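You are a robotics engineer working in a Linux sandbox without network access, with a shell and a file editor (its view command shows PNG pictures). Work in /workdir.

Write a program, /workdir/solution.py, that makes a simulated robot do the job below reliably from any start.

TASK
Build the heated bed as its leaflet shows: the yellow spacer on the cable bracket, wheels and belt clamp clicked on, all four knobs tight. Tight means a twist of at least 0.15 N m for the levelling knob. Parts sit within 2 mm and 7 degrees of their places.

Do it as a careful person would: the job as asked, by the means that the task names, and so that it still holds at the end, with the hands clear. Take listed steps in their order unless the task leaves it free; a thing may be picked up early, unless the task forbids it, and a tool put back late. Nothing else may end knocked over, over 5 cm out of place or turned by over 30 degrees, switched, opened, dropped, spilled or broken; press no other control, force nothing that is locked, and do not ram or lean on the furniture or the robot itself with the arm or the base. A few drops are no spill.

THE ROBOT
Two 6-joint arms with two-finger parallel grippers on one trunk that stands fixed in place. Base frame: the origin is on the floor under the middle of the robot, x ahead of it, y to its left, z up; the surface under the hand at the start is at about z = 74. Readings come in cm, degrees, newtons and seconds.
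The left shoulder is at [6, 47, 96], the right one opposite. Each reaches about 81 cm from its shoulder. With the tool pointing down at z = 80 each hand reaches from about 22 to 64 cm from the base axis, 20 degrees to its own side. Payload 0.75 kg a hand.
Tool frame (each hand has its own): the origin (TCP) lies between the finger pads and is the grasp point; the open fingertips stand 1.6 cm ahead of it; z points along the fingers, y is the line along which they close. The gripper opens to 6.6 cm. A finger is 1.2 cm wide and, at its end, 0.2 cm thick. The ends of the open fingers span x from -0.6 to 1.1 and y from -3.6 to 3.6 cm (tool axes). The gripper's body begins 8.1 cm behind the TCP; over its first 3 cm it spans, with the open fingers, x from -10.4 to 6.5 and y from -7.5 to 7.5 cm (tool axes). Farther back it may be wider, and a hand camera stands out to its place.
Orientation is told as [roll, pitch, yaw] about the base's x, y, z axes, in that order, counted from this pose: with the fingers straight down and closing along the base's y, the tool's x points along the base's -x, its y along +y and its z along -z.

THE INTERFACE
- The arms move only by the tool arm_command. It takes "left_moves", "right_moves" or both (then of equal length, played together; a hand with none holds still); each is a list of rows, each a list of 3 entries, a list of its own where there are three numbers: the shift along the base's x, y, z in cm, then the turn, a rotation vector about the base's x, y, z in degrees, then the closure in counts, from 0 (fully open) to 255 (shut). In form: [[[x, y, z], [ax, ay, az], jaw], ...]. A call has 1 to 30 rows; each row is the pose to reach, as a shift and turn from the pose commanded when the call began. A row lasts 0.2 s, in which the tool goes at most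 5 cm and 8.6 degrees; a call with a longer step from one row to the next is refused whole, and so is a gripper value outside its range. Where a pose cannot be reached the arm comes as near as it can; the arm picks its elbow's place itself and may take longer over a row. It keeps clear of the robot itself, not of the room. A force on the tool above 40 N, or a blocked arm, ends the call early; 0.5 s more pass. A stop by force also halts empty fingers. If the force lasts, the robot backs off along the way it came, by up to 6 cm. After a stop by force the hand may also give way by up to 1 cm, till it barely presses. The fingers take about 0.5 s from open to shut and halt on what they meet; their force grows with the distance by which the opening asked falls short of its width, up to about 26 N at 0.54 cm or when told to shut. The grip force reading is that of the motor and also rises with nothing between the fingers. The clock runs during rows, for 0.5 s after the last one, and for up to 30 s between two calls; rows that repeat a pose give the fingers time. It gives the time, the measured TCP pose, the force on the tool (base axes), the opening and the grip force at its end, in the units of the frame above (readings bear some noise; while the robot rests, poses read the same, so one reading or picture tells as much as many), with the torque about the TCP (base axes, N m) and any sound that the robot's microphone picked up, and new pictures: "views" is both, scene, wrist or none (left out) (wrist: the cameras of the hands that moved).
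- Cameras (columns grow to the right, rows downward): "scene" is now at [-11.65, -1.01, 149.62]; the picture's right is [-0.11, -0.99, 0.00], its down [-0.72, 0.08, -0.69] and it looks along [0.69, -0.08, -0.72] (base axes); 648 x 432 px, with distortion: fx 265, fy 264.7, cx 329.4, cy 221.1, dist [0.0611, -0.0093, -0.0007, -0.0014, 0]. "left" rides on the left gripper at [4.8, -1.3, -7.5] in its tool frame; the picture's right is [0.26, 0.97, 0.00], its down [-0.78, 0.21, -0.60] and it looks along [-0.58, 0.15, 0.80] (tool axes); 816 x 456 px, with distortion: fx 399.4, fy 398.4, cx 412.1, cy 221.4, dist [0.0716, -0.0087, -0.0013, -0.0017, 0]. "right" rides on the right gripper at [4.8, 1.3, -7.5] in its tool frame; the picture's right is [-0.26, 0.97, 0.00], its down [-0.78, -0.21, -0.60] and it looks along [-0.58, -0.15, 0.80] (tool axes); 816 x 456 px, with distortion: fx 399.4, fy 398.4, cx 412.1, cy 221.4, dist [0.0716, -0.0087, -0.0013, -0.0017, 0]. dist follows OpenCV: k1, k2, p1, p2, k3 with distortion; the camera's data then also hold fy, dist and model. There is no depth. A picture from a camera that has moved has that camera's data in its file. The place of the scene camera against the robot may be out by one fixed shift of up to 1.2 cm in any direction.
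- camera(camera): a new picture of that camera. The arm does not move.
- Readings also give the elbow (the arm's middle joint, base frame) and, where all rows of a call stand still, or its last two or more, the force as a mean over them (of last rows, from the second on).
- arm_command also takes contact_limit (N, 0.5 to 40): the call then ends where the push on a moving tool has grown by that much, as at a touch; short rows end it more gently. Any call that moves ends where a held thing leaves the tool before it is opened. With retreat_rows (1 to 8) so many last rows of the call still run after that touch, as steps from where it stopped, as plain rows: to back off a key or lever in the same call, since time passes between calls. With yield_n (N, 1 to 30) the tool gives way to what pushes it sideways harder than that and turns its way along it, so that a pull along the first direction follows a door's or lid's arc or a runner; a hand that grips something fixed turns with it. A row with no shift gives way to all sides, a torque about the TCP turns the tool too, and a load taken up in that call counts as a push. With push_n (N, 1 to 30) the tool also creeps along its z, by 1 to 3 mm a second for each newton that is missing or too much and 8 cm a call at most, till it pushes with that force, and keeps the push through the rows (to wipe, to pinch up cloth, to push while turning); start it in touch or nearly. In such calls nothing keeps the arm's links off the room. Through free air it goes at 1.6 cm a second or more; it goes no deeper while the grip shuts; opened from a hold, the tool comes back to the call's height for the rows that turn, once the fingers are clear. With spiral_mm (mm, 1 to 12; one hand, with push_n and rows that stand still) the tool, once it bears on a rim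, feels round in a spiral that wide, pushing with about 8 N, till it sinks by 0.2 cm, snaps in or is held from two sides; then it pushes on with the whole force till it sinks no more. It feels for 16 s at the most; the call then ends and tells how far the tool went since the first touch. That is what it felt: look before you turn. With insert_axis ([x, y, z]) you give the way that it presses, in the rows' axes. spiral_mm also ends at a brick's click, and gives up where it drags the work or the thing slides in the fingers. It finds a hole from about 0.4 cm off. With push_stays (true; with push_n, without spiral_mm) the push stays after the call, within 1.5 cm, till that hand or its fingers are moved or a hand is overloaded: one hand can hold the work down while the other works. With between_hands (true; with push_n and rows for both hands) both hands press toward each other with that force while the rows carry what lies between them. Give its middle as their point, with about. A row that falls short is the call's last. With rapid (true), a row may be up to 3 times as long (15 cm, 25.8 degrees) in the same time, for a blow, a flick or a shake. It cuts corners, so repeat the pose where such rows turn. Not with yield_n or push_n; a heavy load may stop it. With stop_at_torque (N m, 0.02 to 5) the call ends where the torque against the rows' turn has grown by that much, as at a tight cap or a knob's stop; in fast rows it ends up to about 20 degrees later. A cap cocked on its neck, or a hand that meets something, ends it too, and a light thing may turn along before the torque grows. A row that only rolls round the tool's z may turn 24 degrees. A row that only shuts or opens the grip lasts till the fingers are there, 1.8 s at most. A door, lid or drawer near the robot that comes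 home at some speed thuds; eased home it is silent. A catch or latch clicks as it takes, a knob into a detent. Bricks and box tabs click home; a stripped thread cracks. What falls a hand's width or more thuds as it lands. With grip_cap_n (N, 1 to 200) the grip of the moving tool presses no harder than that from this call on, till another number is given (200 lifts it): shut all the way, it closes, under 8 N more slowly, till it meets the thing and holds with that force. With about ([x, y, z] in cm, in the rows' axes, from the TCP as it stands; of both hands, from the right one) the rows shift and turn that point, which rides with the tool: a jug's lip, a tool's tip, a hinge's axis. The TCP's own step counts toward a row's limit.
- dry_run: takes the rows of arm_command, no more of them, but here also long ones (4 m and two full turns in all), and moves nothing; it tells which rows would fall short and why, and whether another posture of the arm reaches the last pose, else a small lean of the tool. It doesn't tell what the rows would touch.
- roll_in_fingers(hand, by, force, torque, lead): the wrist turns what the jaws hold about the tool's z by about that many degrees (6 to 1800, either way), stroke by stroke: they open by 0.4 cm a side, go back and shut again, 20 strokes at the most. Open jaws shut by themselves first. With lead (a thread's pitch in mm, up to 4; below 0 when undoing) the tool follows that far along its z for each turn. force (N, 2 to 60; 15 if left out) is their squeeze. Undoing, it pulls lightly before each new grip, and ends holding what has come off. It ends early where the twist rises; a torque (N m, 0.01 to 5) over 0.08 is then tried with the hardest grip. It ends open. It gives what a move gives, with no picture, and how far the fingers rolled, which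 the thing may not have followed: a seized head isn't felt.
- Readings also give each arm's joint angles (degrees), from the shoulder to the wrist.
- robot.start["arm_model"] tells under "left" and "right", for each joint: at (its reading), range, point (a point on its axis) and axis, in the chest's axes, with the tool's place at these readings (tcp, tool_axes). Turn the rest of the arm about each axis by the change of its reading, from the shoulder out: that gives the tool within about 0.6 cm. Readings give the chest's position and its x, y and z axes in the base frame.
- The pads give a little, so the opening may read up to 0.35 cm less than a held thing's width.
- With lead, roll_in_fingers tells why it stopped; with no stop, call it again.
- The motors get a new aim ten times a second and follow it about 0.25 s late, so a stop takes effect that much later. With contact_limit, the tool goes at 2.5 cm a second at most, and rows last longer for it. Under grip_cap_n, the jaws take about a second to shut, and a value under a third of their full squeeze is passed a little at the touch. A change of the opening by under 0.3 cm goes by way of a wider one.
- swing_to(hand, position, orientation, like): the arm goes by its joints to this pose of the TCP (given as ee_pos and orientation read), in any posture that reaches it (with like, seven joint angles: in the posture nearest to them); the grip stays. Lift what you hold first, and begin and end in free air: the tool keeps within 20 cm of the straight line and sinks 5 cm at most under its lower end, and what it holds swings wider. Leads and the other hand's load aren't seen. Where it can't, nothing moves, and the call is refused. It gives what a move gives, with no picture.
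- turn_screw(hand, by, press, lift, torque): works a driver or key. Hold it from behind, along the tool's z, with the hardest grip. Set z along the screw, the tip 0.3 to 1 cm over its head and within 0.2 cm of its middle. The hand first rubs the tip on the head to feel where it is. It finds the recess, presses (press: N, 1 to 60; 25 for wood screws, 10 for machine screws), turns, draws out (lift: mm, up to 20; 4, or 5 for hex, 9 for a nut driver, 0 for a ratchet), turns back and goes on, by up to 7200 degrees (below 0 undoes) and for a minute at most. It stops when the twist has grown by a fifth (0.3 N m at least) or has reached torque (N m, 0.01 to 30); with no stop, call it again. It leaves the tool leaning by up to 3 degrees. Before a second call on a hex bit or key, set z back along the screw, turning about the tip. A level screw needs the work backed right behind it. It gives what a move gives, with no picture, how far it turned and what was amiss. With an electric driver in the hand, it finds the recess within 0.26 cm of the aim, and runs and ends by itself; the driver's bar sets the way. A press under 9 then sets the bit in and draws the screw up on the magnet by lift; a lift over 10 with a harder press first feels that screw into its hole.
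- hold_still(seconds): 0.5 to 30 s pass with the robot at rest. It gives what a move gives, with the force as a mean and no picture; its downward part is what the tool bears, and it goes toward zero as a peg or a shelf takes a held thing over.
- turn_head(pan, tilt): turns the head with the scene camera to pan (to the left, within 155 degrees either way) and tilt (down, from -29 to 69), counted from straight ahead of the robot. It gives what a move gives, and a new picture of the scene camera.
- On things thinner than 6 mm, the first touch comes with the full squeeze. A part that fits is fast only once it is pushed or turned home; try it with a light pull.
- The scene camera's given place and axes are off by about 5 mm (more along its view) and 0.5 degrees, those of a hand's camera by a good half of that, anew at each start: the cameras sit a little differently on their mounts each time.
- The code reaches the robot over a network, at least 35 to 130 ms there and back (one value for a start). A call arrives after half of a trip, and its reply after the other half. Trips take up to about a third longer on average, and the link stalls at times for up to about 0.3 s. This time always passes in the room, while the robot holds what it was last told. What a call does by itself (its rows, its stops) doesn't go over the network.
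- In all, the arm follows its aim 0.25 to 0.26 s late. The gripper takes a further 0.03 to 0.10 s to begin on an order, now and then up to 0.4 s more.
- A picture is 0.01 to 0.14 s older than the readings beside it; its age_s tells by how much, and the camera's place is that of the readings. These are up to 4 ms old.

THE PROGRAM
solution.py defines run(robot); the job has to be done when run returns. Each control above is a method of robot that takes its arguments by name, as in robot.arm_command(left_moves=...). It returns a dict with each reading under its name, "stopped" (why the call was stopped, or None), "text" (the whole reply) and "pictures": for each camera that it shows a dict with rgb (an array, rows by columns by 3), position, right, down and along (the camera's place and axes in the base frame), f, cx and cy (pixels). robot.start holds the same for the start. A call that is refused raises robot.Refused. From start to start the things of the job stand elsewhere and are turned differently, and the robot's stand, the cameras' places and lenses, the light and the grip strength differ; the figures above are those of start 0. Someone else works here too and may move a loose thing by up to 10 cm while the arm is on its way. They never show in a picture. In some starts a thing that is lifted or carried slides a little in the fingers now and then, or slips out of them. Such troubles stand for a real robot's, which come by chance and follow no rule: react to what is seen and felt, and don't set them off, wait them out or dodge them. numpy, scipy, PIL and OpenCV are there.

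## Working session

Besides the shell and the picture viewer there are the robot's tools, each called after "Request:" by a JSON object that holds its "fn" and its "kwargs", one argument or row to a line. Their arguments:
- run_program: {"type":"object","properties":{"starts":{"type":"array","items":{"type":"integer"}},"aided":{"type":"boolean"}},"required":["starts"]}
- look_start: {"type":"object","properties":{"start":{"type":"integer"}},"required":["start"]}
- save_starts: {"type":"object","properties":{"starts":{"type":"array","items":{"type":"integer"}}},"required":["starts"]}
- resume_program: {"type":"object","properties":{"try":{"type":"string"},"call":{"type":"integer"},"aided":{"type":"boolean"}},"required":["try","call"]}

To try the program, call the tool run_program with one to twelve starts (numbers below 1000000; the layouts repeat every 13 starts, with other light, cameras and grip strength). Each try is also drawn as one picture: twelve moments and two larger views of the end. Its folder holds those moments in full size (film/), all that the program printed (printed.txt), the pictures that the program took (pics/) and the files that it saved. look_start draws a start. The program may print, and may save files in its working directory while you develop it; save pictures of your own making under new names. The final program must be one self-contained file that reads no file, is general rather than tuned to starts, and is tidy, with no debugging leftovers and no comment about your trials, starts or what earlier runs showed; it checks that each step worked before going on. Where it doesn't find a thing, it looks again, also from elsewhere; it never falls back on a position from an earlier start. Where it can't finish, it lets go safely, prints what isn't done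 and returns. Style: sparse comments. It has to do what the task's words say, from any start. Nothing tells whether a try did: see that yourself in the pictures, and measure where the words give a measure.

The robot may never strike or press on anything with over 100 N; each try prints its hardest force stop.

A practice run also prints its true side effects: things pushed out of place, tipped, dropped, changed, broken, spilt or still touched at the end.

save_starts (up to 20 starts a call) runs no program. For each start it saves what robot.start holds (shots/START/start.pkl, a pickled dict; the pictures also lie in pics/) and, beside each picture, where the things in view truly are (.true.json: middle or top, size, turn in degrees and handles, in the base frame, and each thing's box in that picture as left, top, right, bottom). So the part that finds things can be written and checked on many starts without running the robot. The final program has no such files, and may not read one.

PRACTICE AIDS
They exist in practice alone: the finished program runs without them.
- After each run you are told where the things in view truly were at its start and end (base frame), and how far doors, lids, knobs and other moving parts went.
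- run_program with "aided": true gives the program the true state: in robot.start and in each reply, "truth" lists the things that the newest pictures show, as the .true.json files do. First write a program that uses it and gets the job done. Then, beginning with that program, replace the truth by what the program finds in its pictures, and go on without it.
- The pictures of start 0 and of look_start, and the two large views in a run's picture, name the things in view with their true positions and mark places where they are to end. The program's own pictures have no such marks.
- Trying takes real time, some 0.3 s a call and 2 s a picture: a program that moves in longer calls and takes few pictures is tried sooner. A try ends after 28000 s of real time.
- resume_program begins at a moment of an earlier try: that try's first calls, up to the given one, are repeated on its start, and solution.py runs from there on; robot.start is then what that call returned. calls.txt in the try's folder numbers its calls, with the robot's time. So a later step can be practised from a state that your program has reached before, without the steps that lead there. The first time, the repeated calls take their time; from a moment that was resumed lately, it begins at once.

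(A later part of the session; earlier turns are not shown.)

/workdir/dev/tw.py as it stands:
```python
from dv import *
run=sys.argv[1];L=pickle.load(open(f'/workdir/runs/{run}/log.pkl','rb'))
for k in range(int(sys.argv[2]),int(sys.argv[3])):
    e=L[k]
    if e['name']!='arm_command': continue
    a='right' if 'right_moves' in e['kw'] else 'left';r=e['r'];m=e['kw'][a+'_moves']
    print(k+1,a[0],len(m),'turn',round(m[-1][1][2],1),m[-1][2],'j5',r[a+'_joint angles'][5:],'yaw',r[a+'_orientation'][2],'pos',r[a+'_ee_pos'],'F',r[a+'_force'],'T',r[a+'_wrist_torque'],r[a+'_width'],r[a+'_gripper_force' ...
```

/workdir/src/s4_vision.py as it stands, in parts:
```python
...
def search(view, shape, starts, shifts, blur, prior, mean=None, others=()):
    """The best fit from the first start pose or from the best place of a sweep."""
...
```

```bash
cd /workdir; cat src/s5_arm.py src/s7_world.py
```

```text
# ---------------------------------------------------------------- arms

class Trouble(Exception):
    pass


class Link:
    """The robot, its latest readings, and how many snaps it has heard."""

    def __init__(self, robot):
        self.robot, self.reply, self.snaps = robot, robot.start, 0

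    def call(self, name, **arguments):
        try:
            reply = getattr(self.robot, name)(**arguments)
        except self.robot.Refused as refusal:
            raise Trouble(f"{name} was refused: {refusal}") from None
        self.reply = {**self.reply, **reply}
        self.snaps += any(sound in str(reply.get("heard")) for sound in ("snap", "click"))
        return reply


class Arm:
    """Works in true poses: the calibration links them to the motors' readings, the lag model to the commands."""

    FRICTION = np.array([0.22, 0.78, 0.5, 0.1, 0.12, 0.25])
    SOFTNESS = np.array([0, 0.00216, 0.00252, 0.055, 0.0155, 0])
    LOW = TABLE + 3.5
    LOWEST = np.array([-170, -100, 20, -120, 8, -168])
    HIGHEST = np.array([170, 69, 172, 120, 122, 168])

    def __init__(self, link, name):
        self.link, self.name, self.side = link, name, 1 if name == "right" else -1
        self.stated_mount = inv(self.reading()) @ stated_pose(link.robot.start["pictures"][name])
        self.calibrate(np.zeros(15))
        self.doubt = 0.5
        self.load = self.held = self.first_held = self.pinch = None
        self.way = np.ones(6)
        self.learnt, self.habits = np.zeros((2, 6)), np.zeros((2, 6))
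        self.aim = forward(self.side, self.motors() - self.sag(self.motors()))
        if norm(difference(self.aim, pose(R=TOOL_DOWN))[3:]) < 1.0:
            self.aim[:3, :3] = TOOL_DOWN
        self.jaw = 0

    def calibrate(self, values):
        self.calibration = values
        self.offsets, self.base = values[:6], pose(values[12:15])
        self.mount = nudged(self.stated_mount, values[6:12])

    def read(self, key):
        return np.array(self.link.reply[f"{self.name}_{key}"], float)

    def reading(self):
        R = Rotation.from_euler("xyz", self.read("orientation"), degrees=True).as_matrix()
        return pose(self.read("ee_pos"), R @ TOOL_DOWN)

    def motors(self):
        return joints(self.side, self.reading())

    def tool_at(self, q):
        return self.base @ forward(self.side, q + self.offsets)

    @property
    def tool(self):
        return self.tool_at(self.motors())

    @property
    def width(self):
        return float(self.read("width"))

    @property
    def holding(self):
        return bool(self.load) and self.width > 0.6 * self.pinch.width

    def solve(self, T):
        q = joints(self.side, inv(self.base) @ T) - self.offsets
        q[5] = wrap(q[5])
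        return q

    def reaches(self, T, limit=REACH):
        q = self.solve(T)
        return (stretch(self.side, inv(self.base) @ T) < limit
                and bool(np.all((q > self.LOWEST) & (q < self.HIGHEST))))

    def posed(self, point, roll=0.0, lean=0.0):
        """Tool at the point, leaning away from the shoulder, rolled from where the camera is on the near side."""
        return pose(point, rot_z(heading(point - shoulder(self.side))) @ rot_y(-lean) @ rot_z(roll) @ TOOL_DOWN)

    def sag(self, q):
        T, points, axes = chain(self.side, q)
        weights = np.where(np.arange(6)[:, None] < 3, points[3], T[:3, 3])
        levers = (axes * np.cross(weights - points, -UP)).sum(axis=1)
        return levers * [0, 0.026, 0.025, 0.035, 0.016, 0]

    def lag(self, q, way):
        """How far the joints stay from their command while they slide this way."""
        return self.sag(q) - self.FRICTION * way + self.learnt[(way > 0).astype(int), np.arange(6)]

    def rows(self, commands):
        """Joint commands as poses that are no further apart than a row may go."""
        last, poses = joints(self.side, self.aim), []
        for q in commands:
            step = difference(forward(self.side, q), forward(self.side, last))
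            count = int(max(norm(step[:3]) / 4.3, norm(step[3:]) / 7.8)) + 1
            poses += [forward(self.side, last + (q - last) * (k + 1) / count) for k in range(count)]
            last = q
        return poses

    def relative(self, poses):
        steps = [difference(T, self.aim) for T in poses]
        return [[step[:3].tolist(), step[3:].tolist(), int(self.jaw)] for step in steps]

    def play(self, poses, **options):
        """Runs one call; returns whether it ended at the torque asked for. Any other stop is trouble."""
        reply = self.link.call("arm_command", **{f"{self.name}_moves": self.relative(poses)}, **options)
        self.aim = poses[-1]
        stopped = reply["stopped"] or ("out of reach" in reply["text"] and "a pose was out of reach")
        if stopped:
            q = self.motors()
            self.aim = forward(self.side, q - self.sag(q))
            if not ("stop_at_torque" in options and "torque" in stopped):
                raise Trouble(f"the {self.name} arm stopped: {stopped}")
        return bool(stopped)

    def send(self, commands):
        poses = self.rows(commands)
        for k in range(0, len(poses), 28):
            self.play(poses[k:k + 28])

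    def roll(self, angle, step, **options):
        """Turns the wrist alone; clockwise, seen from above, for a positive angle."""
        count = max(1, int(np.ceil(abs(angle) / step)))
        return self.play([self.aim @ flat(0, 0, 0, angle * (k + 1) / count) for k in range(count)], **options)

    def push(self, shift, step):
        """Shifts the command, which the tool follows as far as nothing holds it."""
        count = int(norm(shift) / step) + 1
        poses = [shifted(self.aim, shift * (k + 1) / count) for k in range(count)]
        self.send([joints(self.side, T) for T in poses + poses[-1:]])

    def line(self, start, end, step):
        """Joint poses on a straight line; the wrist rolls evenly."""
        A, B = self.tool_at(start), self.tool_at(end)
        count = int(max(norm(B[:3, 3] - A[:3, 3]) / step, np.abs(end - start)[3:].max() / 7.0)) + 1
        path = []
        for s in np.arange(1, count + 1) / count:
            axis = unit(A[:3, 2] * (1 - s) + B[:3, 2] * s)
            q = self.solve(pose(A[:3, 3] * (1 - s) + B[:3, 3] * s, onto(A[:3, 2], axis) @ A[:3, :3]))
            q[5] = start[5] * (1 - s) + end[5] * s
            path.append(q)
        return path

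    def plan(self, targets, step):
        """Commands that take the tool through the targets, and the way each joint slides last."""
        last, way = self.motors(), self.way.copy()
        turned, commands = last.copy(), []
        for target in targets:
            end = self.solve(target)
            for q in self.line(last, end, step):
                way = np.where((q - turned) * way < -0.12, -way, way)
                turned = np.where((q - turned) * way > 0, q, turned)
                commands.append(q - self.lag(q, way))
            last = end
        return commands, way

    def move(self, *targets, step=3.5, rest=1, free=True):
        commands, self.way = self.plan(targets, step)
        before = self.motors()
        self.send(commands + commands[-1:] * rest)
        error = self.motors() - self.solve(targets[-1])
        slid = free * (np.abs(self.motors() - before) > 2.0)
        self.learnt[(self.way > 0).astype(int), np.arange(6)] += 0.3 * np.clip(error, -0.5, 0.5) * slid

    def lift(self, height):
        self.move(shifted(self.tool, height * UP), step=1.0, rest=0, free=False)

    def land(self, T, trim, shaken, sink=0.0, rise=2.5):
        """Comes down on T, always in the same manner, so that friction acts alike each time.

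        Near the table, where the elbow would hardly move, the stroke slants outward. The shaken joints, which
        the stroke doesn't move, are first slid into place from one side.
        """
        q = self.solve(T)
        low = T[2, 3] < self.LOW
        back = UP - 0.22 * low * unit((T[:3, 3] - shoulder(self.side)) * [1, 1, 0])
        self.way = np.array([1.0, 1, -1 if low else 1, 1, -1, 1])
        end = forward(self.side, q + trim - self.lag(q, self.way * [0, 1, 1, 1, 1, 1]))
        heights = [*np.arange(rise, 0.2 - sink, -0.5), -sink]
        top, *stroke = [joints(self.side, shifted(end, z * back)) for z in heights]
        shake = 1.4 * shaken * np.array([1, 0, 0, 1, 0, 1])
        before = [top, top - shake, top - shake, top - shake / 2, top, top] if shake.any() else [top] * 3
        self.send(before + stroke + stroke[-1:])

    def correction(self, T, point, tolerance):
        """How many tolerances a point of the tool is off, and the change of the fewest joints that mends that."""
        _, points, axes = chain(self.side, self.motors() + self.offsets)
        miss = difference(self.tool @ pose(point), T @ pose(point)) / tolerance
        rates = np.c_[np.radians(np.cross(axes, apply(self.tool, point) - points)), axes].T / tolerance[:, None]
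        for more in ([], [3], [5], [3, 5], [0, 3, 5]):
            used, change = [1, 2, 4, *more], np.zeros(6)
            normal = rates[:, used].T @ rates[:, used] + 0.3 * np.eye(len(used))
            change[used] = np.linalg.solve(normal, -rates[:, used].T @ miss)
            if norm(miss + rates @ change) < 0.7:
                break
        return norm(miss), change

    def settle(self, T, point, tolerance, tries=5, trim=None, landed=False):
        """Lands on T until the point is within the tolerance; returns the joints' trim, to be given next time."""
        fresh, habit = trim is None, self.habits[int(T[2, 3] < self.LOW)]
        shaken, trim = np.array([0, 0, 0, 1, 0, 1]) * (not landed), habit.copy() if fresh else trim
        for attempt in range(tries):
            if attempt or not landed:
                self.land(T, trim, shaken)
            miss, change = self.correction(T, point, np.asarray(tolerance))
            if fresh and not attempt:
                habit += 0.4 * np.clip(change, -0.4, 0.4) * [0, 1, 1, 0, 1, 0]
            say('   land', difference(self.tool @ pose(point), T @ pose(point)), round(miss, 1), change)
            if miss < 1 or attempt == tries - 1:
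                break
            shaken, trim = change != 0, trim + (0.8 if attempt < 2 else 0.5) * change
        return trim

    def steady(self):
        """After a landing, raises the command to where friction holds nothing, so that the tool won't creep."""
        self.send([joints(self.side, self.aim) - self.FRICTION * [0, 1, 1, 0, 0, 0]])

    def unload(self):
        """Lifts by the shoulder alone, which takes the weight off before the tool can drag anything sideways."""
        self.send([joints(self.side, self.aim) - [0, angle, 0, 0, 0, 0] for angle in (1.5, 3, 3)])

    def press(self, start, force):
        """Bears straight down with about this force on what the tool touches under the joint command start."""
        T, points, axes = chain(self.side, self.motors())
        give = self.SOFTNESS * (axes * np.cross(T[:3, 3] - points, -UP)).sum(axis=1)
        now = joints(self.side, self.aim)
        self.send([now + (start + force * give - now) * s for s in (0.25, 0.5, 0.75, 1, 1, 1)])

    def set_jaw(self, width):
        self.jaw = int(round(255 * np.clip(1 - width / OPEN, 0, 1)))

    def grip(self, width):
        self.set_jaw(width)
        self.play([self.aim] * 3)

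    def allowed(self, T):
        """Whether the arm can come down to T without meeting the robot itself."""
        path = [shifted(T, max(2.0, CRUISE - T[2, 3]) * UP), shifted(T, (-1.3, 0, 2.5)), shifted(T, (-1.0, 0, -0.5))]
        commands = self.line(self.motors(), self.solve(path[0]), 12.0)[1::3] + [self.solve(P) for P in path]
        poses = [forward(self.side, q - self.sag(q)) for q in commands]
        return "fall short" not in self.link.call("dry_run", **{f"{self.name}_moves": self.relative(poses)})["text"]

    def travel(self, T):
        """Goes to T over everything that lies on the table."""
        ends = [self.tool, T]
        far = norm((ends[0] - T)[:2, 3]) > 1.0 or norm(difference(*ends)[3:]) > 10
        self.move(*[shifted(P, (CRUISE - P[2, 3]) * UP) for P in ends if far and P[2, 3] < CRUISE], T)

    def look(self):
        picture = self.link.call("camera", camera=self.name)["pictures"][self.name]
        if self.load:
            self.load.T = self.tool @ self.held
        return View(picture, self.tool @ self.mount, [(finger_shape(self.width), self.tool, self.doubt)])

    def viewing(self, point, distance, roll=0.0, lean=0.0, above=0.15):
        """A reachable tool pose from which the camera sees the point ahead of the fingers."""
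        sight = self.mount[:3, 3] + distance * unit(self.mount[:3, 2] - above * self.mount[:3, 1])
        for more in range(0, 60, 3):
            T = self.posed(np.asarray(point, float), roll, lean + more)
            T = shifted(T, -T[:3, :3] @ sight)
            if self.reaches(T):
                return T
        return None


# ---------------------------------------------------------------- the table

CELL, MAP_CORNER, MAP_SIZE = 0.2, np.array([10.0, -65.0]), (400, 650)
TRAIL = 24.0


def cells(points):
    index = np.rint((np.asarray(points)[..., :2] - MAP_CORNER) / CELL).astype(np.int32)
    return np.clip(index, 0, np.array(MAP_SIZE, np.int32) - 1)


def on_map(layer, points):
    index = cells(points)
    return layer[index[..., 0], index[..., 1]]


def grown(layer, margin):
    size = 2 * int(round(margin / CELL)) + 1
    return cv2.dilate(layer, cv2.getStructuringElement(cv2.MORPH_ELLIPSE, (size, size)))


def bridged(layer, margin):
    return 1 - grown(1 - grown(layer, margin), margin)


def relief(things):
    """The height of the things over each cell of the table, 0 where there is none."""
    heights = np.zeros(MAP_SIZE, np.float32)
    solids = [apply(thing.T, corners) for thing in things for corners in thing.shape.corners]
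    for corners in sorted(solids, key=lambda c: c[:, 2].max()):
        cv2.fillConvexPoly(heights, cv2.convexHull(cells(corners)[:, ::-1].copy()), float(corners[:, 2].max()))
    return heights


class Thing:
    def __init__(self, kind, T, shape=None):
        self.kind, self.T, self.shape = kind, T, shape or kind.shape

    @property
    def middle(self):
        return apply(self.T, self.kind.middle)


class Room:
    """Tells how well a gripper fits between the things."""

    MARGINS = (0.2, 0.5, 1.0)

    def __init__(self, heights):
        self.layers = [grown(heights, margin) for margin in self.MARGINS]

    def space(self, points):
        """0 where the points would hit something, up to 3 where they stay well clear."""
        return sum(bool(np.all(points[:, 2] > on_map(layer, points) + 0.08)) for layer in self.layers)


class Grip:
    """A way to take a thing; hold is the tool's pose in the thing's frame, once the fingers have turned it square."""

    def __init__(self, arm, thing, pinch, facing, lean, skew):
        self.arm, self.thing, self.pinch, self.lean, self.skew = arm, thing, pinch, lean, skew
        self.approach, self.hold = pinch.hold(facing + skew, lean), pinch.hold(facing, lean)
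        self.cost = abs(lean) + abs(skew) / 2

    @property
    def tool(self):
        return self.thing.T @ self.approach


class Seat:
    """A part's place on the bed, and how far above it the part first meets its peg."""

    def __init__(self, name, kind, T, entry):
        self.name, self.kind, self.T, self.entry = name, kind, T, entry
        self.part, self.fast, self.yaw = None, False, 0.0
        self.turned, self.idle_twists = 0.0, [0.12]

    def twist(self, arm):
        """The torque on the part, beyond what the wrist needed while the part ran freely."""
        return abs(arm.read("wrist_torque")[2]) - np.median(self.idle_twists)

    def turns(self):
        period = self.kind.period or 15
        return [self.T @ flat(0, 0, 0, yaw) for yaw in range(0, 360, period)]


def leaflet_steps():
    def on_screw(name, kind, k, z):
        return Seat(name, kind, flat(*SCREWS[k], z), SCREW_TOP - z)

    return [
        [on_screw("the bracket", BRACKET, 0, PLATE_TOP)],
        [on_screw("the yellow spacer", SHORT_SPACER, 0, DECK - SHORT_SPACER.height)]
        + [on_screw(f"orange spacer {k}", TALL_SPACER, k, PLATE_TOP) for k in (1, 2, 3)],
        [Seat("the carriage", CARRIAGE, flat(0, 0, DECK), SCREW_TOP - DECK)],
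        [Seat(f"wheel {k + 1}", WHEEL, flat(*STUDS[k], DECK + STUD_SHOULDER), STUD_TOP - STUD_SHOULDER)
         for k in range(4)],
        [Seat("the belt clamp", CLAMP, flat(0, 0, DECK + CARRIAGE_TOP), PIN_TOP - CARRIAGE_TOP)],
        [on_screw(f"knob {k + 1}", KNOB, k, DECK + CARRIAGE_TOP) for k in range(4)],
    ]


def assembly(seats):
    shape = PLATE
    for seat in seats:
        if seat.fast:
            shape = shape.joined(seat.kind.shape, seat.T @ flat(0, 0, 0, seat.yaw))
    return shape


# ---------------------------------------------------------------- finding things

def map_points(z):
    return np.dstack([*(MAP_CORNER[:, None, None] + CELL * np.indices(MAP_SIZE)), np.full(MAP_SIZE, z)])


def shadow(view, things):
    """The cells of the table that the things hide from the view."""
    layer = np.zeros(MAP_SIZE, np.uint8)
    for thing in things:
        for corners in thing.shape.corners:
            outline = cells(view.cast(view.project(apply(thing.T, corners)), TABLE))
            cv2.fillConvexPoly(layer, cv2.convexHull(outline[:, ::-1].copy()), 1)
    return layer


def hull_of(layer):
    return cv2.fillConvexPoly(np.zeros_like(layer), cv2.convexHull(cv2.findNonZero(layer)), 1)


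def depth_in(layer):
    return cv2.distanceTransform(np.uint8(layer), cv2.DIST_L2, 5) * CELL


class Chart:
    """What the head camera tells of the table: where it is bare, and how high the other things on it may be."""

    def __init__(self, view, bed):
        self.view = view
        pixels = view.project(map_points(TABLE))
        rough = sample(norm(view.slope(1.0), axis=3).sum(axis=2), pixels) > 4.5
        smooth = np.uint8(depth_in(~rough & view.within(pixels)) > 0.3)
        count, labels = cv2.connectedComponents(smooth, connectivity=4)
        plate = shadow(view, [bed])
        votes = np.bincount(labels[(grown(plate, 3.0) > grown(plate, 1.5)) & (smooth > 0)], minlength=count)
        table = np.uint8(votes[labels] > 0.06 * votes.sum())
        lab = sample(view.lab, pixels)
        alike = norm((lab - np.median(lab[table > 0], axis=0)) / [12, 4, 4], axis=2) < 1
        x, y, width, height = cv2.boundingRect(table)
        table[y:y + height, x:x + width] |= (smooth & alike)[y:y + height, x:x + width]
        self.seen_bare = grown(table, 0.5)
        self.table = hull_of(self.seen_bare)
        self.wood = np.uint8(sample(view.tint(WOOD), pixels) > 0.4)
        self.explain([bed])

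    def explain(self, things):
        """Takes the known things off the chart. Under the carriage there may be the table or the wooden rest."""
        table = self.table
        level = shadow(self.view, [thing for thing in things if thing.kind is not CARRIAGE])
        carriage = shadow(self.view, [thing for thing in things if thing.kind is CARRIAGE])
        wood = self.wood & ~grown(level, 0.8)
        self.bare = bridged(self.seen_bare | grown(level, 1.4), 0.4) & table & ~wood
        self.maybe_bare = self.bare | (grown(carriage, 1.4) & table & ~wood)
        self.low = bridged(self.maybe_bare | (grown(np.uint8(depth_in(wood | carriage) > 1.6), 3.6) & table), 1.0)
        depth = depth_in((self.low | wood) == 0) * (map_points(0)[..., 0] > 45)
        self.heights = np.float32(TABLE + 1.8 * depth) * grown(np.uint8(depth > 4.5), 3.6)
        self.area = grown(table, 4.0) * (self.heights == 0)


def patches(view, kind):
    """The middle and the size, in pixels, of each patch that has about the colour of such a part."""
    if kind.shape.colour:
        mask = view.tint(kind.shape.colour) > 0.5
    else:
        light = np.uint8(2.5 * view.lab[..., 0])
        around = cv2.medianBlur(light, 71).astype(np.float32)
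        mask = (light < 0.62 * around) | (light > np.maximum(2.2 * around, around + 60))
    for outline in cv2.findContours(np.uint8(mask), cv2.RETR_CCOMP, cv2.CHAIN_APPROX_NONE)[0]:
        moments = cv2.moments(cv2.convexHull(outline))
        if moments["m00"] > 30:
            yield np.array([moments["m10"], moments["m01"]]) / moments["m00"], moments["m00"]


def colour_share(view, thing, others):
    """How much of the thing, where the view shows it, has its colour."""
    inner = np.vstack([(corners + 1.5 * corners.mean(axis=0)) / 2.5 for corners in thing.shape.corners])
    inner = apply(thing.T, inner)
    inner = inner[view.shows(inner, others)]
    return float(np.mean(sample(view.tint(thing.shape.colour), view.project(inner)[None]) > 0.4)) if len(inner) else 0.0


def carriage_guesses(view, area):
    """Poses at which the view shows a cross of one colour, shaped like the carriage, among other colours."""
    spots = map_points(TABLE + 1.5)
    pixels = view.project(spots)
    lab = sample(view.lab, pixels) / np.float32([12, 3, 3])
    lab[~view.within(pixels)] = 1e3
    inside = [(r, r, 0) for r in np.linspace(4, 8.3, 6)] + [(3.6, 0, 0), (0, 3.6, 0)]
    outside = [(r + d, r - d, 0) for r in np.linspace(6.2, 8.6, 4) for d in (-1.7, 1.7)] + [(7, 0, 0), (0, 7, 0)]
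    spots = spots[::3, ::3][(area * view.within(pixels))[::3, ::3] > 0]
    own = on_map(cv2.blur(lab, (21, 21)), spots)[:, None]

    def alike(points, yaw):
        colours = on_map(lab, spots[:, None] + points @ rot_z(yaw).T)
        return np.exp(-np.square(colours - own).sum(axis=2)).mean(axis=1)

    arms = np.reshape([alike(inside, yaw) - alike(outside, yaw) for yaw in range(0, 360, 5)], (4, 18, -1))
    scores, guesses = (arms.mean(axis=0) + arms.min(axis=0)) / 2, []
    for k in np.argsort(-scores.max(axis=0))[:300]:
        if scores[:, k].max() > 0.25 and all(norm((spots[k] - T[:3, 3])[:2]) > 4 for T in guesses):
            guesses.append(flat(*spots[k, :2], TABLE + 1, 5 * scores[:, k].argmax()))
            say('   guess', spots[k], scores[:, k].max())
    return guesses[:3]


def footprint(*things):
    return np.uint8(relief(things) > 0)


def trailed(T, screw, shifts):
    """Rows of x, y and yaw at which the plate ends when one screw is pulled straight by each of the shifts."""
    pin = apply(T, (*screw, 0))[:2]
    tail = T[:2, 3] - pin
    before = np.radians(wrap(heading(tail) - np.degrees(np.arctan2(-shifts[:, 1], -shifts[:, 0]))))
    swing = 2 * np.arctan(np.tan(before / 2) * np.exp(-norm(shifts, axis=1) / TRAIL)) - before
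    middle = complex(*pin) + shifts @ [1, 1j] + complex(*tail) * np.exp(1j * swing)
    return np.c_[middle.real, middle.imag, yaw_of(T) + np.degrees(swing)]
```

```bash
cd /workdir; for s in 38 41 43 45 47; do echo == $s; grep -E "PULL|AGAIN|twist" runs/027_start$s/out.txt | cut -c1-200 | sed 's/  */ /g'; done; ls runs/027_start43 | head -20
```

```text
== 38
[60] PULL right 10 [52.7 -6.87] [-6.5 0.5] 5.5 ['knob'] bed [44.13 1.56] -89.5 t 133.9
[89] PULL right 10 [52.71 -6.85] [-6.5 0.5] 6.4 ['knob'] bed [44.13 1.57] -89.5 t 187.4
[110] PULL right 10 [52.71 -6.85] [-6.5 0.5] 3.2 [] bed [44.13 1.57] -89.5 t 217.4
[540] twist [0. 0.19 0.09 0.12 0.29 0.25 0.23] idle 0.12 not yet
[549] twist [0. 0.3 0.34] idle 0.12
[649] twist [0. 0.16 0.2 0.17 0.23 0.23 0.26 0.28 0.31] idle 0.11
[728] twist [0. 0.16 0.17 0.18 0.22 0.2 0.22] idle 0.12 not yet
[738] twist [0. 0.17 0.26 0.26 0.28 0.32] idle 0.12
[869] twist [0. 0.16 0.15 0.21 0.23 0.25 0.26 0.33 0.37] idle 0.12
[873] AGAIN knob 1
[884] twist [0. 0.15 0.3 0.32] idle 0.11
[888] AGAIN knob 2
[899] twist [0. 0.37 0.31] idle 0.12
[903] AGAIN knob 3
[915] twist [0. 0.42 0.48] idle 0.12
[919] AGAIN knob 4
[931] twist [0. 0.32 0.38] idle 0.12
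== 41
[58] PULL right 0 [33.03 -4.55] [-4. -3.] 1.5 [] bed [42.49 2.86] -96.9 t 134.2
[460] twist [0. 0.12 0.1 0.12 0.15 0.18 0.26 0.21 0.24 0.26 0.34 0.3 ] idle 0.1
[540] twist [ 0. 0.04 -0.02 0. ] idle 0.1 not yet
[552] twist [0. 0.16 0.2 0.23 0.31 0.36] idle 0.1
[637] twist [0. 0.11 0.17 0.16 0.16 0.13 0.19] idle 0.1 not yet
[651] twist [0. 0.17 0.18 0.19 0.18 0.2 0.24 0.24 0.3 0.29] idle 0.1
[767] twist [0. 0.24 0.25 0.28 0.35] idle 0.1
[771] AGAIN knob 1
[780] twist [0. 0.53 0.35] idle 0.1
[784] AGAIN knob 2
[798] twist [0. 0.19 0.17 0.22 0.32 0.33] idle 0.1
[802] AGAIN knob 3
[812] twist [0. 0.34 0.32] idle 0.1
[816] AGAIN knob 4
[828] twist [0. 0.35 0.4 ] idle 0.1
== 43
[112] PULL left 0 [47.75 13.93] [-1.5 -3.5] 0.8 [] bed [39.66 5.03] -87.2 t 203.4
[524] twist [0. 0.19 0.22 0.2 0.23 0.27 0.3 ] idle 0.11
[633] twist [0. 0.34 0.3 ] idle 0.11
[715] twist [0. 0.18 0.14 0.1 0.2 0.15 0.17] idle 0.1 not yet
[729] twist [0. 0.19 0.18 0.17 0.25 0.23 0.26 0.26 0.35 0.4 ] idle 0.1
[818] twist [0. 0.05 0.02 0.05] idle 0.08 not yet
[841] twist [0. 0.17 0.2 0.21 0.27 0.28 0.41] idle 0.08
[845] AGAIN knob 1
[856] twist [0. 0.41 0.26 0.54 0.52] idle 0.11
[860] AGAIN knob 2
[875] twist [0. 0.22 0.23 0.28 0.26 0.44 0.37] idle 0.11
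[879] AGAIN knob 3
[888] twist [0. 0.42 0.46] idle 0.1
[892] AGAIN knob 4
[904] twist [0. 0.31 0.38] idle 0.08
== 45
[60] PULL right 10 [52.16 -7.44] [-5.5 0.5] 7.5 ['wheel', 'knob'] bed [43.7 1.1] -90.3 t 134.3
[81] PULL right 10 [52.16 -7.44] [-5.5 0.5] 5.0 ['knob'] bed [43.7 1.1] -90.3 t 167.4
[102] PULL right 10 [52.16 -7.44] [-5.5 0.5] 2.5 [] bed [43.7 1.1] -90.3 t 200.5
[533] twist [0. 0.27 0.31 0.33] idle 0.11
[627] twist [0. 0.13 0.18 0.18 0.2 0.15 0.24 0.3 0.29] idle 0.11
[713] twist [0. 0.14 0.18 0.1 0.21 0.14 0.2 0.2 0.18 0.25 0.21 0.3 ] idle 0.1 not yet
[723] twist [0. 0.04 0.22 0.19 0.28 0.31] idle 0.1
[870] twist [0. 0.15 0.21 0.24 0.29 0.31] idle 0.09
[874] AGAIN knob 1
[884] twist [0. 0.47 0.44] idle 0.11
[888] AGAIN knob 2
[902] twist [0. 0.14 0.2 0.27 0.14 0.31 0.34] idle 0.11
[906] AGAIN knob 3
[916] twist [0. 0.54 0.52] idle 0.1
[920] AGAIN knob 4
[932] twist [0. 0.33 0.35] idle 0.09
== 47
[60] PULL right 10 [52.01 -7.53] [-5. 0.5] 4.9 ['knob'] bed [43.52 0.98] -90.1 t 132.9
[83] PULL right 10 [52.01 -7.53] [-5. 0.5] 2.4 [] bed [43.52 0.98] -90.1 t 165.4
[637] twist [0. 0.14 0.14 0.16 0.22 0.23 0.22 0.27 0.28] idle 0.11
[716] twist [0. 0.15 0.22 0.22 0.21 0.21 0.23] idle 0.09 not yet
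[727] twist [0. 0.28 0.28] idle 0.09
[818] twist [0. 0.04 0.11 0.12 0.12 0.12 0.15 0.1 0.09 0.09 0.06 0.12 0.11 0.12 0.1 0.1 0.07 0.11 0.12 0.15 0.11 0.15 0.14 0.15 0.17 0.18] idle 0.08 not yet
[835] twist [0. 0.2 0.23 0.24 0.23 0.24 0.28 0.27 0.1 0.2 0.27 0.32 0.32] idle 0.08
[942] twist [0. 0.32 0.26 0.31 0.29] idle 0.1
[946] AGAIN knob 1
[956] twist [0. 0.57 0.55] idle 0.11
[960] AGAIN knob 2
[974] twist [0. 0.22 0.26 0.3 0.38] idle 0.09
[978] AGAIN knob 3
[988] twist [0. 0.27 0.36 0.51] idle 0.08
[992] AGAIN knob 4
[1004] twist [0. 0.4 0.42] idle 0.1
calls.txt
film
film.png
log.pkl
out.txt
p002_scene.png
p004_left.png
p006_left.png
p008_left.png
p010_left.png
p012_left.png
p015_left.png
p017_left.png
p020_right.png
p022_right.png
p024_right.png
p026_right.png
p028_right.png
p031_right.png
p033_right.png
```

```bash
cd /workdir; for s in 43 47; do echo == $s; sed -n '/AGAIN knob 1/,$p' runs/027_start$s/out.txt | grep -E "AGAIN|twist|turned|bed|SEAT" | cut -c1-150 | sed 's/  */ /g'; done; python3 dev/tw.py 027_start47 947 960 | cut -c1-200
```

```text
== 43
[845] AGAIN knob 1
[848] bed [-0.03 -0.25 0.08 -0.25 -0.24 -0.18] 0.66 521
[848] SEAT knob 1 [ 0.04 -0.07 0.09 0.24 0.51 0.12] 0.84 141 t 1699.2
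[852] turned 2253 True Tz -0.56 tips [-0.07 -0.01 0.82] 4.59
[856] twist [0. 0.41 0.26 0.54 0.52] idle 0.11
[860] bed [-0.59 0.85 0.05 -0.09 -0.45 -3.23] 0.29 501
[860] bed [-0.74 1.11 0.08 -0.23 -0.18 -6.64] 0.68 520
[860] SEAT knob 1 [ 0.03 -0.08 0.08 0.2 0.48 -0.32] 0.81 142 t 1713.7
[860] AGAIN knob 2
[864] bed [ 0.06 0.09 0.03 -0.14 -0.07 -0.05] 0.69 699
[864] SEAT knob 2 [ 0.09 -0.04 0.12 -0.55 0.59 0.4 ] 0.79 141 t 1727.0
[869] turned 2174 True Tz -0.28 tips [-0.07 0.02 0.64] 4.59
[875] twist [0. 0.22 0.23 0.28 0.26 0.44 0.37] idle 0.11
[879] bed [-0.06 0. 0.05 -0.04 -0.06 -0.12] 0.66 829
[879] SEAT knob 2 [ 0.1 -0.04 0.12 -0.75 0.59 -14.68] 0.78 142 t 1745.2
[879] AGAIN knob 3
[882] bed [ 0.01 -0.2 -0.02 -0.67 -0.42 0.03] 0.62 68
[882] SEAT knob 3 [0.12 0.03 0.18 0.5 0.41 0.11] 0.73 142 t 1753.8
[886] turned 2185 True Tz -0.51 tips [0.04 0.04 0.89] 4.46
[888] twist [0. 0.42 0.46] idle 0.1
[892] bed [ 0.04 -0.18 -0.02 -0.65 -0.44 -0.83] 0.66 67
[892] SEAT knob 3 [ 0.11 0.02 0.17 0.57 0.5 -0.12] 0.75 142 t 1765.4
[892] AGAIN knob 4
[897] bed [-0. 0.29 -0.05 0.22 -0.42 0.13] 0.58 80
[897] SEAT knob 4 [ 0.05 -0.06 0.15 -0.15 0.42 0.11] 0.83 140 t 1782.4
[902] turned 2176 True Tz -0.43 tips [ 0.15 -0.2 0.68] 4.56
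[904] twist [0. 0.31 0.38] idle 0.08
[908] bed [ 0.09 0.02 -0.03 0.26 -0.44 -0.59] 0.6 85
[908] SEAT knob 4 [ 0.05 -0.08 0.16 -0.32 0.54 -4.36] 0.82 141 t 1796.5
== 47
[946] AGAIN knob 1
[949] bed [-0.03 0.22 0.1 -0.45 0. -0.23] 0.6 506
[949] SEAT knob 1 [ 0.05 -0.09 0.07 0.4 0.53 0.43] 0.84 141 t 1879.4
[954] turned 2219 True Tz -0.27 tips [0.03 0.1 0.86] 4.49
[956] twist [0. 0.57 0.55] idle 0.11
[960] bed [-0.57 0.94 0.1 -0.59 0.07 -4.98] 0.63 410
[960] SEAT knob 1 [ 0.03 -0.1 0.06 0.53 0.61 -0.2 ] 0.78 141 t 1895.1
[960] AGAIN knob 2
[964] bed [ 0.06 0.03 0.05 -0.09 0.02 -0.23] 0.67 627
[964] SEAT knob 2 [ 0.08 -0.04 0.08 -0.23 0.7 0.05] 0.79 131 t 1907.9
[970] turned 2187 True Tz -0.22 tips [0.09 0.11 0.82] 4.46
[974] twist [0. 0.22 0.26 0.3 0.38] idle 0.09
[978] bed [-0.06 0.04 0.05 0. 0.05 0.15] 0.68 694
[978] SEAT knob 2 [ 0.08 -0.04 0.09 -0.52 0.63 -11.04] 0.79 140 t 1927.7
[978] AGAIN knob 3
[981] bed [ 0.05 -0.03 0.07 -0.42 -0.28 -0.21] 0.73 41
[981] SEAT knob 3 [0.08 0. 0.11 0.05 0.61 0.18] 0.81 142 t 1936.6
[985] turned 2144 True Tz -0.46 tips [-0.02 0.14 0.68] 4.46
[988] twist [0. 0.27 0.36 0.51] idle 0.08
[992] bed [-0.15 -0.03 0.05 -0.49 -0.38 -0.21] 0.79 51
[992] SEAT knob 3 [ 0.09 -0. 0.12 0.57 1.01 -0.33] 0.79 142 t 1949.6
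[992] AGAIN knob 4
[997] bed [-0.26 -0.17 -0.08 0.13 -0.22 -0.54] 0.61 59
[997] SEAT knob 4 [ 0.07 -0.09 0.21 -0.42 0.53 0.21] 0.83 140 t 1966.5
[1002] turned 2185 True Tz -0.42 tips [ 0.11 -0.1 0.86] 4.6
[1004] twist [0. 0.4 0.42] idle 0.1
[1008] bed [ 0.05 0.02 -0.04 0.13 -0.26 -0.13] 0.58 52
[1008] SEAT knob 4 [ 0.06 -0.07 0.18 -0.51 0.46 -3.04] 0.83 140 t 1980.8
948 l 7 turn 148.8 0 j5 [77.7, 149.4] yaw 106.1 pos [49.02, 7.96, 82.59] F [3.5, -4.4, 1.0] T [0.06, 0.06, -0.07] 6.6 0.1 None 
950 l 12 turn 0.8 0 j5 [73.1, 150.8] yaw 107.4 pos [48.93, 8.08, 79.08] F [0.5, -0.3, 2.9] T [0.13, 0.06, -0.09] 6.6 0.0 None 
951 l 12 turn -0.1 0 j5 [73.0, 150.8] yaw 107.4 pos [49.24, 8.13, 79.22] F [-0.1, -1.5, 2.3] T [0.07, 0.04, -0.06] 6.6 0.1 None 
952 l 1 turn 0.0 0 j5 [73.0, 150.8] yaw 107.4 pos [49.21, 8.17, 79.09] F [-2.2, 1.1, -0.2] T [0.1, 0.0, 0.07] 6.6 0.1 None 
953 l 3 turn 0.0 255 j5 [73.0, 150.8] yaw 107.4 pos [49.25, 8.19, 79.1] F [0.5, 0.3, -0.7] T [0.1, -0.02, 0.05] 4.51 33.2 None 
954 l 12 turn -35.9 255 j5 [73.1, 150.0] yaw 106.7 pos [49.26, 8.27, 79.12] F [-3.9, 5.2, -0.3] T [-0.02, -0.02, -0.27] 4.49 32.0 stopped in row 3 (le 
955 l 1 turn -2.5 255 j5 [73.1, 149.7] yaw 106.4 pos [49.28, 8.26, 79.11] F [-2.8, 2.1, 0.1] T [0.02, 0.16, 0.68] 4.49 31.6 None 
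956 l 1 turn -2.5 255 j5 [72.9, 146.9] yaw 103.7 pos [49.32, 8.16, 79.1] F [6.9, -6.8, 2.0] T [0.07, 0.33, 0.66] 4.49 31.8 None 
957 l 1 turn 2.0 255 j5 [72.8, 147.0] yaw 103.8 pos [49.32, 8.15, 79.1] F [7.8, -6.9, 1.2] T [0.03, 0.29, -0.12] 4.49 31.5 None 
958 l 3 turn 0.0 0 j5 [73.2, 147.2] yaw 104.0 pos [49.23, 8.26, 79.09] F [-5.5, 5.3, 0.0] T [-0.03, -0.05, -0.07] 6.58 0.1 None 
959 l 3 turn 0.7 0 j5 [77.1, 148.0] yaw 105.0 pos [49.18, 8.33, 81.45] F [0.2, -0.3, -3.9] T [0.01, -0.06, -0.12] 6.58 0.0 None 
```

```bash
cd /workdir; cat > dev/yaw.py <<'EOF'
import sys,re,glob
for f in sorted(glob.glob(f'runs/{sys.argv[1]}_start*/out.txt')):
    ph='start'; tot={}; order=[]
    for l in open(f):
        if ' PULL ' in l: ph='pull'
        m=re.search(r'MOUNT (.*?) (left|right)',l)
        if m: ph='k'+m.group(1)[-1] if 'knob' in m.group(1) else 'parts'
        m=re.search(r'AGAIN knob (\d)',l)
        if m: ph='A'+m.group(1)
        m=re.search(r' bed \[(.*?)\] ([\d.]+) (\d+)',l)
        if m and ' PULL ' not in l and float(m.group(2))>=0.4 and int(m.group(3))>=15:
            v=[float(x) for x in m.group(1).split()]
            if ph not in tot: tot[ph]=0; order.append(ph)
            tot[ph]+=v[5]
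    print(f.split('/')[1],' '.join(f'{p}:{tot[p]:.1f}' for p in order))
EOF
python3 dev/yaw.py 027; python3 dev/yaw.py 026
```

```text
027_start38 pull:0.4 parts:-0.2 k2:-1.7 k1:-0.6 k3:-1.5 k4:-2.5 A1:0.6 A2:-0.3 A3:-3.6 A4:-0.2
027_start39 parts:0.1 k2:-0.2 k1:-0.3 k3:-2.2 k4:-0.4 A1:-4.2 A2:-0.2 A3:-4.2 A4:-0.9
027_start40 parts:-0.2 k1:0.8 k2:-1.9 k3:-0.6 k4:-1.3 A1:-0.9 A2:0.2 A3:-0.1 A4:-1.8
027_start41 pull:-0.3 parts:0.4 k1:-0.2 k2:-2.6 k3:-2.1 k4:-1.4 A1:-3.9 A2:0.0 A3:-1.6 A4:-0.6
027_start42 pull:1.9 parts:0.0 k2:-1.1 k1:0.4 k3:-0.8 k4:0.5 A1:-3.0 A2:-0.6 A3:-1.5 A4:-1.0
027_start43 pull:0.9 parts:0.2 k2:-0.9 k1:-2.7 k3:-1.6 k4:-3.3 A1:-6.8 A2:-0.2 A3:-0.8 A4:-0.5
027_start44 parts:-0.3 k1:-0.6 k4:0.9 k2:-0.3 k3:0.5 A1:-2.9 A2:-0.2 A3:-0.1 A4:-0.2
027_start45 pull:0.3 parts:-0.1 k1:1.0 k2:-2.5 k3:-0.3 k4:-2.2 A1:-0.4 A2:-0.6 A3:-3.2 A4:0.1
027_start46 pull:-0.7 parts:0.7 k1:-0.2 k2:-0.9 k4:-0.3 k3:1.1 A1:0.2 A2:-0.1 A3:-0.4 A4:0.2
027_start47 pull:0.6 parts:-0.2 k1:0.9 k2:-0.9 k3:-0.2 k4:-0.3 A1:-5.2 A2:-0.1 A3:-0.4 A4:-0.7
027_start48 pull:-0.8 parts:0.6 k1:-0.4 k2:-1.6 k4:3.2 k3:-0.4 A1:-0.1 A2:0.0 A3:0.4 A4:-0.2
027_start49 pull:-0.5 parts:0.0 k3:0.1 k4:0.5 k2:-0.6 k1:1.1 A1:-0.2 A2:-0.3 A3:-0.1 A4:-0.2
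026_start26 parts:-0.0 k2:-0.3 k1:-0.5 k3:-1.2 k4:-3.4
026_start27 parts:-0.2 k1:-0.4 k2:-0.6 k4:-2.3 k3:-0.7
026_start28 pull:-0.6 parts:0.1 k1:-0.3 k2:-0.4 k3:0.3 k4:-4.0
026_start29 pull:2.6 parts:-0.4 k2:-3.0 k1:-0.1
026_start30 pull:0.5 parts:0.2 k2:-0.8 k1:-0.2 k3:0.1 k4:-1.5
026_start31 parts:-0.6 k1:-0.9 k4:0.8 k2:0.4 k3:-0.1
026_start32 pull:-0.7 parts:-0.2 k2:-1.4 k1:2.0 k3:2.4 k4:-0.2
026_start33 pull:-0.3 parts:0.4 k1:-1.3 k2:-0.9 k4:1.1 k3:-0.8
026_start34 pull:0.9 parts:0.5 k2:-0.0 k1:1.0 k3:-0.9 k4:-1.8
026_start35 pull:-0.3 parts:-0.1 k1:1.3 k2:-1.4 k4:1.8 k3:-0.6
026_start36 pull:-0.6 parts:-0.2 k3:-0.2 k4:-1.9 k2:-1.0 k1:-0.3
026_start37 pull:0.4 parts:0.7 k2:-0.5 k1:0.3 k3:-3.3 k4:-0.1
```

```bash
cd /workdir; cat > dev/low.py <<'EOF'
import re,glob,numpy as np
rows=[]
for f in sorted(glob.glob('runs/02[67]_start*/out.txt')):
    ph='';prev=None;seq=[]
    for l in list(open(f))+['x']:
        m=re.search(r'lowered \[(.*?)\] \[(.*?)\]',l)
        if m: seq.append((float(m.group(1).split()[2]),float(m.group(2).split()[2]))); continue
        if seq:
            if max(s[1] for s in seq)>11: print(f[5:16],ph,seq)
            rows.append(max(s[1] for s in seq)); seq=[]
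        m=re.search(r'(MOUNT|ASIDE) (.{0,22})',l)
        if m: ph=m.group(0)
print(len(rows),np.percentile(rows,[50,90,99]))
EOF
python3 dev/low.py; grep -h -B7 -A3 TROUBLE runs/027_start{38,42,48,49}/out.txt | cut -c1-200 | sed 's/  */ /g'
```

```text
026_start26 MOUNT orange spacer 2 right  [(0.87, 2.5), (0.14, 11.6), (0.14, 16.3)]
026_start26 MOUNT orange spacer 3 left l [(0.74, 2.5), (0.08, 13.3)]
026_start27 MOUNT orange spacer 2 right  [(0.73, 2.2), (0.13, 11.0), (0.12, 16.6)]
026_start27 ASIDE knob right lean 0 skew [(0.15, 6.3), (0.15, 11.5)]
026_start28 MOUNT orange spacer 2 right  [(0.77, 2.1), (0.05, 11.9)]
026_start29 ASIDE carriage left lean 0 s [(1.62, 7.5), (1.56, 19.7)]
026_start29 MOUNT orange spacer 2 right  [(0.72, 2.0), (-0.02, 11.2)]
026_start29 MOUNT orange spacer 3 left l [(0.8, 1.8), (0.08, 11.5)]
026_start29 MOUNT wheel 4 right lean 5 [ [(0.13, 7.1), (0.12, 11.8)]
026_start30 ASIDE carriage left lean 0 s [(1.51, 6.2), (1.31, 23.2)]
026_start30 MOUNT orange spacer 3 left l [(0.7, 1.2), (0.08, 11.9)]
026_start31 MOUNT orange spacer 2 left l [(0.7, 2.3), (0.07, 11.4)]
026_start32 MOUNT orange spacer 3 left l [(0.64, 2.1), (0.12, 10.2), (0.11, 15.7)]
026_start36 MOUNT orange spacer 2 left l [(0.85, 2.8), (0.1, 7.8), (0.09, 12.2)]
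026_start36 MOUNT orange spacer 2 left l [(0.73, 2.3), (0.14, 9.7), (0.13, 13.2)]
026_start37 ASIDE orange spacer right le [(0.08, 12.7)]
026_start37 MOUNT the carriage left lean [(0.77, 15.3)]
027_start38 MOUNT orange spacer 3 left l [(0.68, 2.1), (0.12, 10.7), (0.11, 18.5)]
027_start39 MOUNT orange spacer 2 right  [(0.73, 2.1), (0.16, 9.7), (0.16, 15.2)]
027_start39 MOUNT orange spacer 3 left l [(0.65, 1.8), (0.07, 11.8)]
027_start42 ASIDE carriage left lean 0 s [(1.64, 6.8), (1.3, 14.6), (1.22, 25.7)]
027_start42 MOUNT the yellow spacer left [(0.31, 2.0), (0.12, 8.6), (0.11, 11.9)]
027_start43 ASIDE carriage left lean 0 s [(1.59, 7.0), (1.31, 21.5)]
027_start43 ASIDE carriage left lean 0 s [(1.88, 8.7), (1.83, 21.3)]
027_start43 MOUNT orange spacer 3 left l [(0.71, 2.5), (0.09, 12.7)]
027_start44 MOUNT orange spacer 3 left l [(0.7, 3.3), (0.1, 8.8), (0.08, 14.0)]
027_start44 MOUNT orange spacer 2 left l [(0.64, 1.5), (0.08, 12.0)]
027_start45 MOUNT the yellow spacer left [(0.37, 2.3), (0.11, 7.7), (0.1, 11.5)]
027_start45 MOUNT orange spacer 3 left l [(0.72, 1.9), (0.13, 10.9), (0.12, 20.9)]
027_start45 MOUNT wheel 1 left lean 0 [3 [(0.1, 6.5), (0.09, 11.4)]
027_start46 MOUNT the carriage left lean [(0.25, 10.0), (0.2, 12.7)]
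027_start47 MOUNT the yellow spacer left [(0.58, 1.5), (0.15, 7.6), (0.14, 12.2)]
027_start49 MOUNT orange spacer 2 left l [(0.85, 2.6), (0.11, 9.9), (0.11, 11.6)]
403 [ 7.1   10.7   20.876]
[37] guess [ 26.8 -24.2 75.5] 0.27718246
[37] guess [26.2 16.6 75.5] 0.27041647
[39] carriage? [40. 30.4 75. ] [(0.22, 404), (0.82, 423), (0.37, 431), (0.82, 423)]
[60] SURVEY car[39.5 29.4] bra[64.5 6. ] yel[ 66.4 -27.9] ora[ 37.4 -27.9] ora[ 58. -27.6] ora[ 30.4 -28.6] whe[ 66.2 -19.1] whe[ 63.5 -11.7] whe[ 49.3 -16.4] whe[64.5 16.1] bel[ 53.7 -30.4] kno[ 43
[60] PULL right 10 [52.7 -6.87] [-6.5 0.5] 5.5 ['knob'] bed [44.13 1.56] -89.5 t 133.9
[68] ASIDE knob right lean 0 skew 0 w 4.65 [27.34 1.03 74.7 ] -> [ 32.8 -18.2 74. ] 4 t 137.9
[70] track knob [-0.06 0.04 -0.02 -0.16 -0.03 2.2 ] 0.01 142
[70] TROUBLE the knob is not where it was seen t 144.2
[76] bed [-0. 0.01 -0.01 0.01 0.04 0.04] 0.76 810
[76] guess [39.4 29.8 75.5] 0.7499429
[76] guess [ 40.6 -17. 75.5] 0.37581313
--
[516] load [-0.06 0.08 0.04 -0.8 -0.52 -0.45] 0.67 0 [0.66, 0.67, 0.61, 0.23, 0.61, 0.18, 0.6, 0.12, 0.0, 0.0]
[517] land [ 0.04 0.13 0.33 0.03 -0.09 -0. ] 2.2 [ 0. 0.3 0.11 0. -0.14 0. ]
[518] land [-0.05 -0.03 0.06 -0.06 -0.1 0.02] 0.4 [ 0. 0.1 -0.07 0. -0.08 0. ]
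[519] lowered [ 0.01 0.13 0.09 0.16 -0.15 0.02] [-3.8 -9.3 5.4]
[523] track knob [-0.02 -0.02 0.18 -0.46 -0.39 -0.12] 0.82 142
[525] MOUNT knob 1 left lean 0 [29.19 -0.09 75. ] 2 t 1047.2
[527] track knob [ 0.17 -0.21 -0.01 0.93 1.3 0.09] 0.3 142
[527] TROUBLE the knob is not where it was seen t 1051.5
[533] bed [-0.05 -0.22 0.1 -0.56 0.12 0.02] 0.71 1303
[544] SURVEY kno[ 49.7 -16.3] kno[29.2 -0.3] kno[ 28. -31.] missing []
[546] MOUNT knob 1 left lean 0 [29.24 -0.26 75. ] 7 t 1090.0
--
[397] lowered [ 0.03 -0.01 0.08 -0.63 -0.33 0.47] [-3.7 -5.4 6.9]
[402] bed [ 0.06 -0.01 -0.03 0.34 0.32 0.05] 0.64 554
[402] MOUNT wheel 4 right lean 15 [55.26 -8.34 74.5 ] 22 t 595.3
[404] track wheel [-0.29 -0.01 0.04 0.1 -0.3 -0.01] 0.69 110
[405] land [-0.14 -0.03 0.17 -0.26 0.16 0.3 ] 1.4 [ 0. 0.28 -0.17 0. -0.35 0. ]
[406] land [-0.01 0.09 -0.01 -0.25 0.17 0.32] 0.5 [ 0. -0.07 0.13 0. -0.02 0. ]
[407] gripped 0.0 tips [0.19 0.3 0.11]
[407] TROUBLE the fingers missed the wheel t 605.5
[413] bed [ 0.02 0.03 -0.02 0.47 0.24 -0.11] 0.58 1087
[428] SURVEY whe[59.8 -6.4] whe[55.8 -3. ] bel[ 52.8 -21.3] kno[ 44.5 -31.3] kno[ 43.2 -21.5] kno[ 22.8 -14.7] kno[ 27.9 -31.4] missing []
[428] ASIDE wheel right lean 25 skew 0 w 2.35 [55.84 -3.03 74.5 ] -> [ 53.2 -26.6 74. ] 53 t 647.2
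--
[105] peck 1 [-0.03 0.03 2.7 -0.27 0.03 0.6 ] [0.1 0.6 2.5] IN
[106] lowered [-0.07 -0.03 0.73 -0.17 0.03 0.6 ] [0.7 1. 2.7]
[107] lowered [-0.04 0. 0.02 -0.06 0.02 0.6 ] [-1.4 -2.6 8. ]
[111] bed [-0.04 -0.01 -0.04 0.15 -0.09 0.14] 0.77 585
[111] SEAT the bracket [-0.1 -0. 0.09 -0.38 0.52 0.01] 0.68 84 t 238.3
[125] ASIDE orange spacer right lean 0 skew 0 w 1.6 [ 29.76 -24.17 74.9 ] -> [31. -0.8 74.3] 28 t 238.3
[127] track orange spacer [ 0.7 1.14 -0.23 0.03 0.12 0. ] 0.18 69
[127] TROUBLE the orange spacer is not where it was seen t 247.1
[133] bed [-0.01 -0.05 0.04 0.16 0.22 -0.12] 0.56 857
[133] guess [52. 22.6 75.5] 0.5796282
[133] guess [29.2 17.8 75.5] 0.38406265
```

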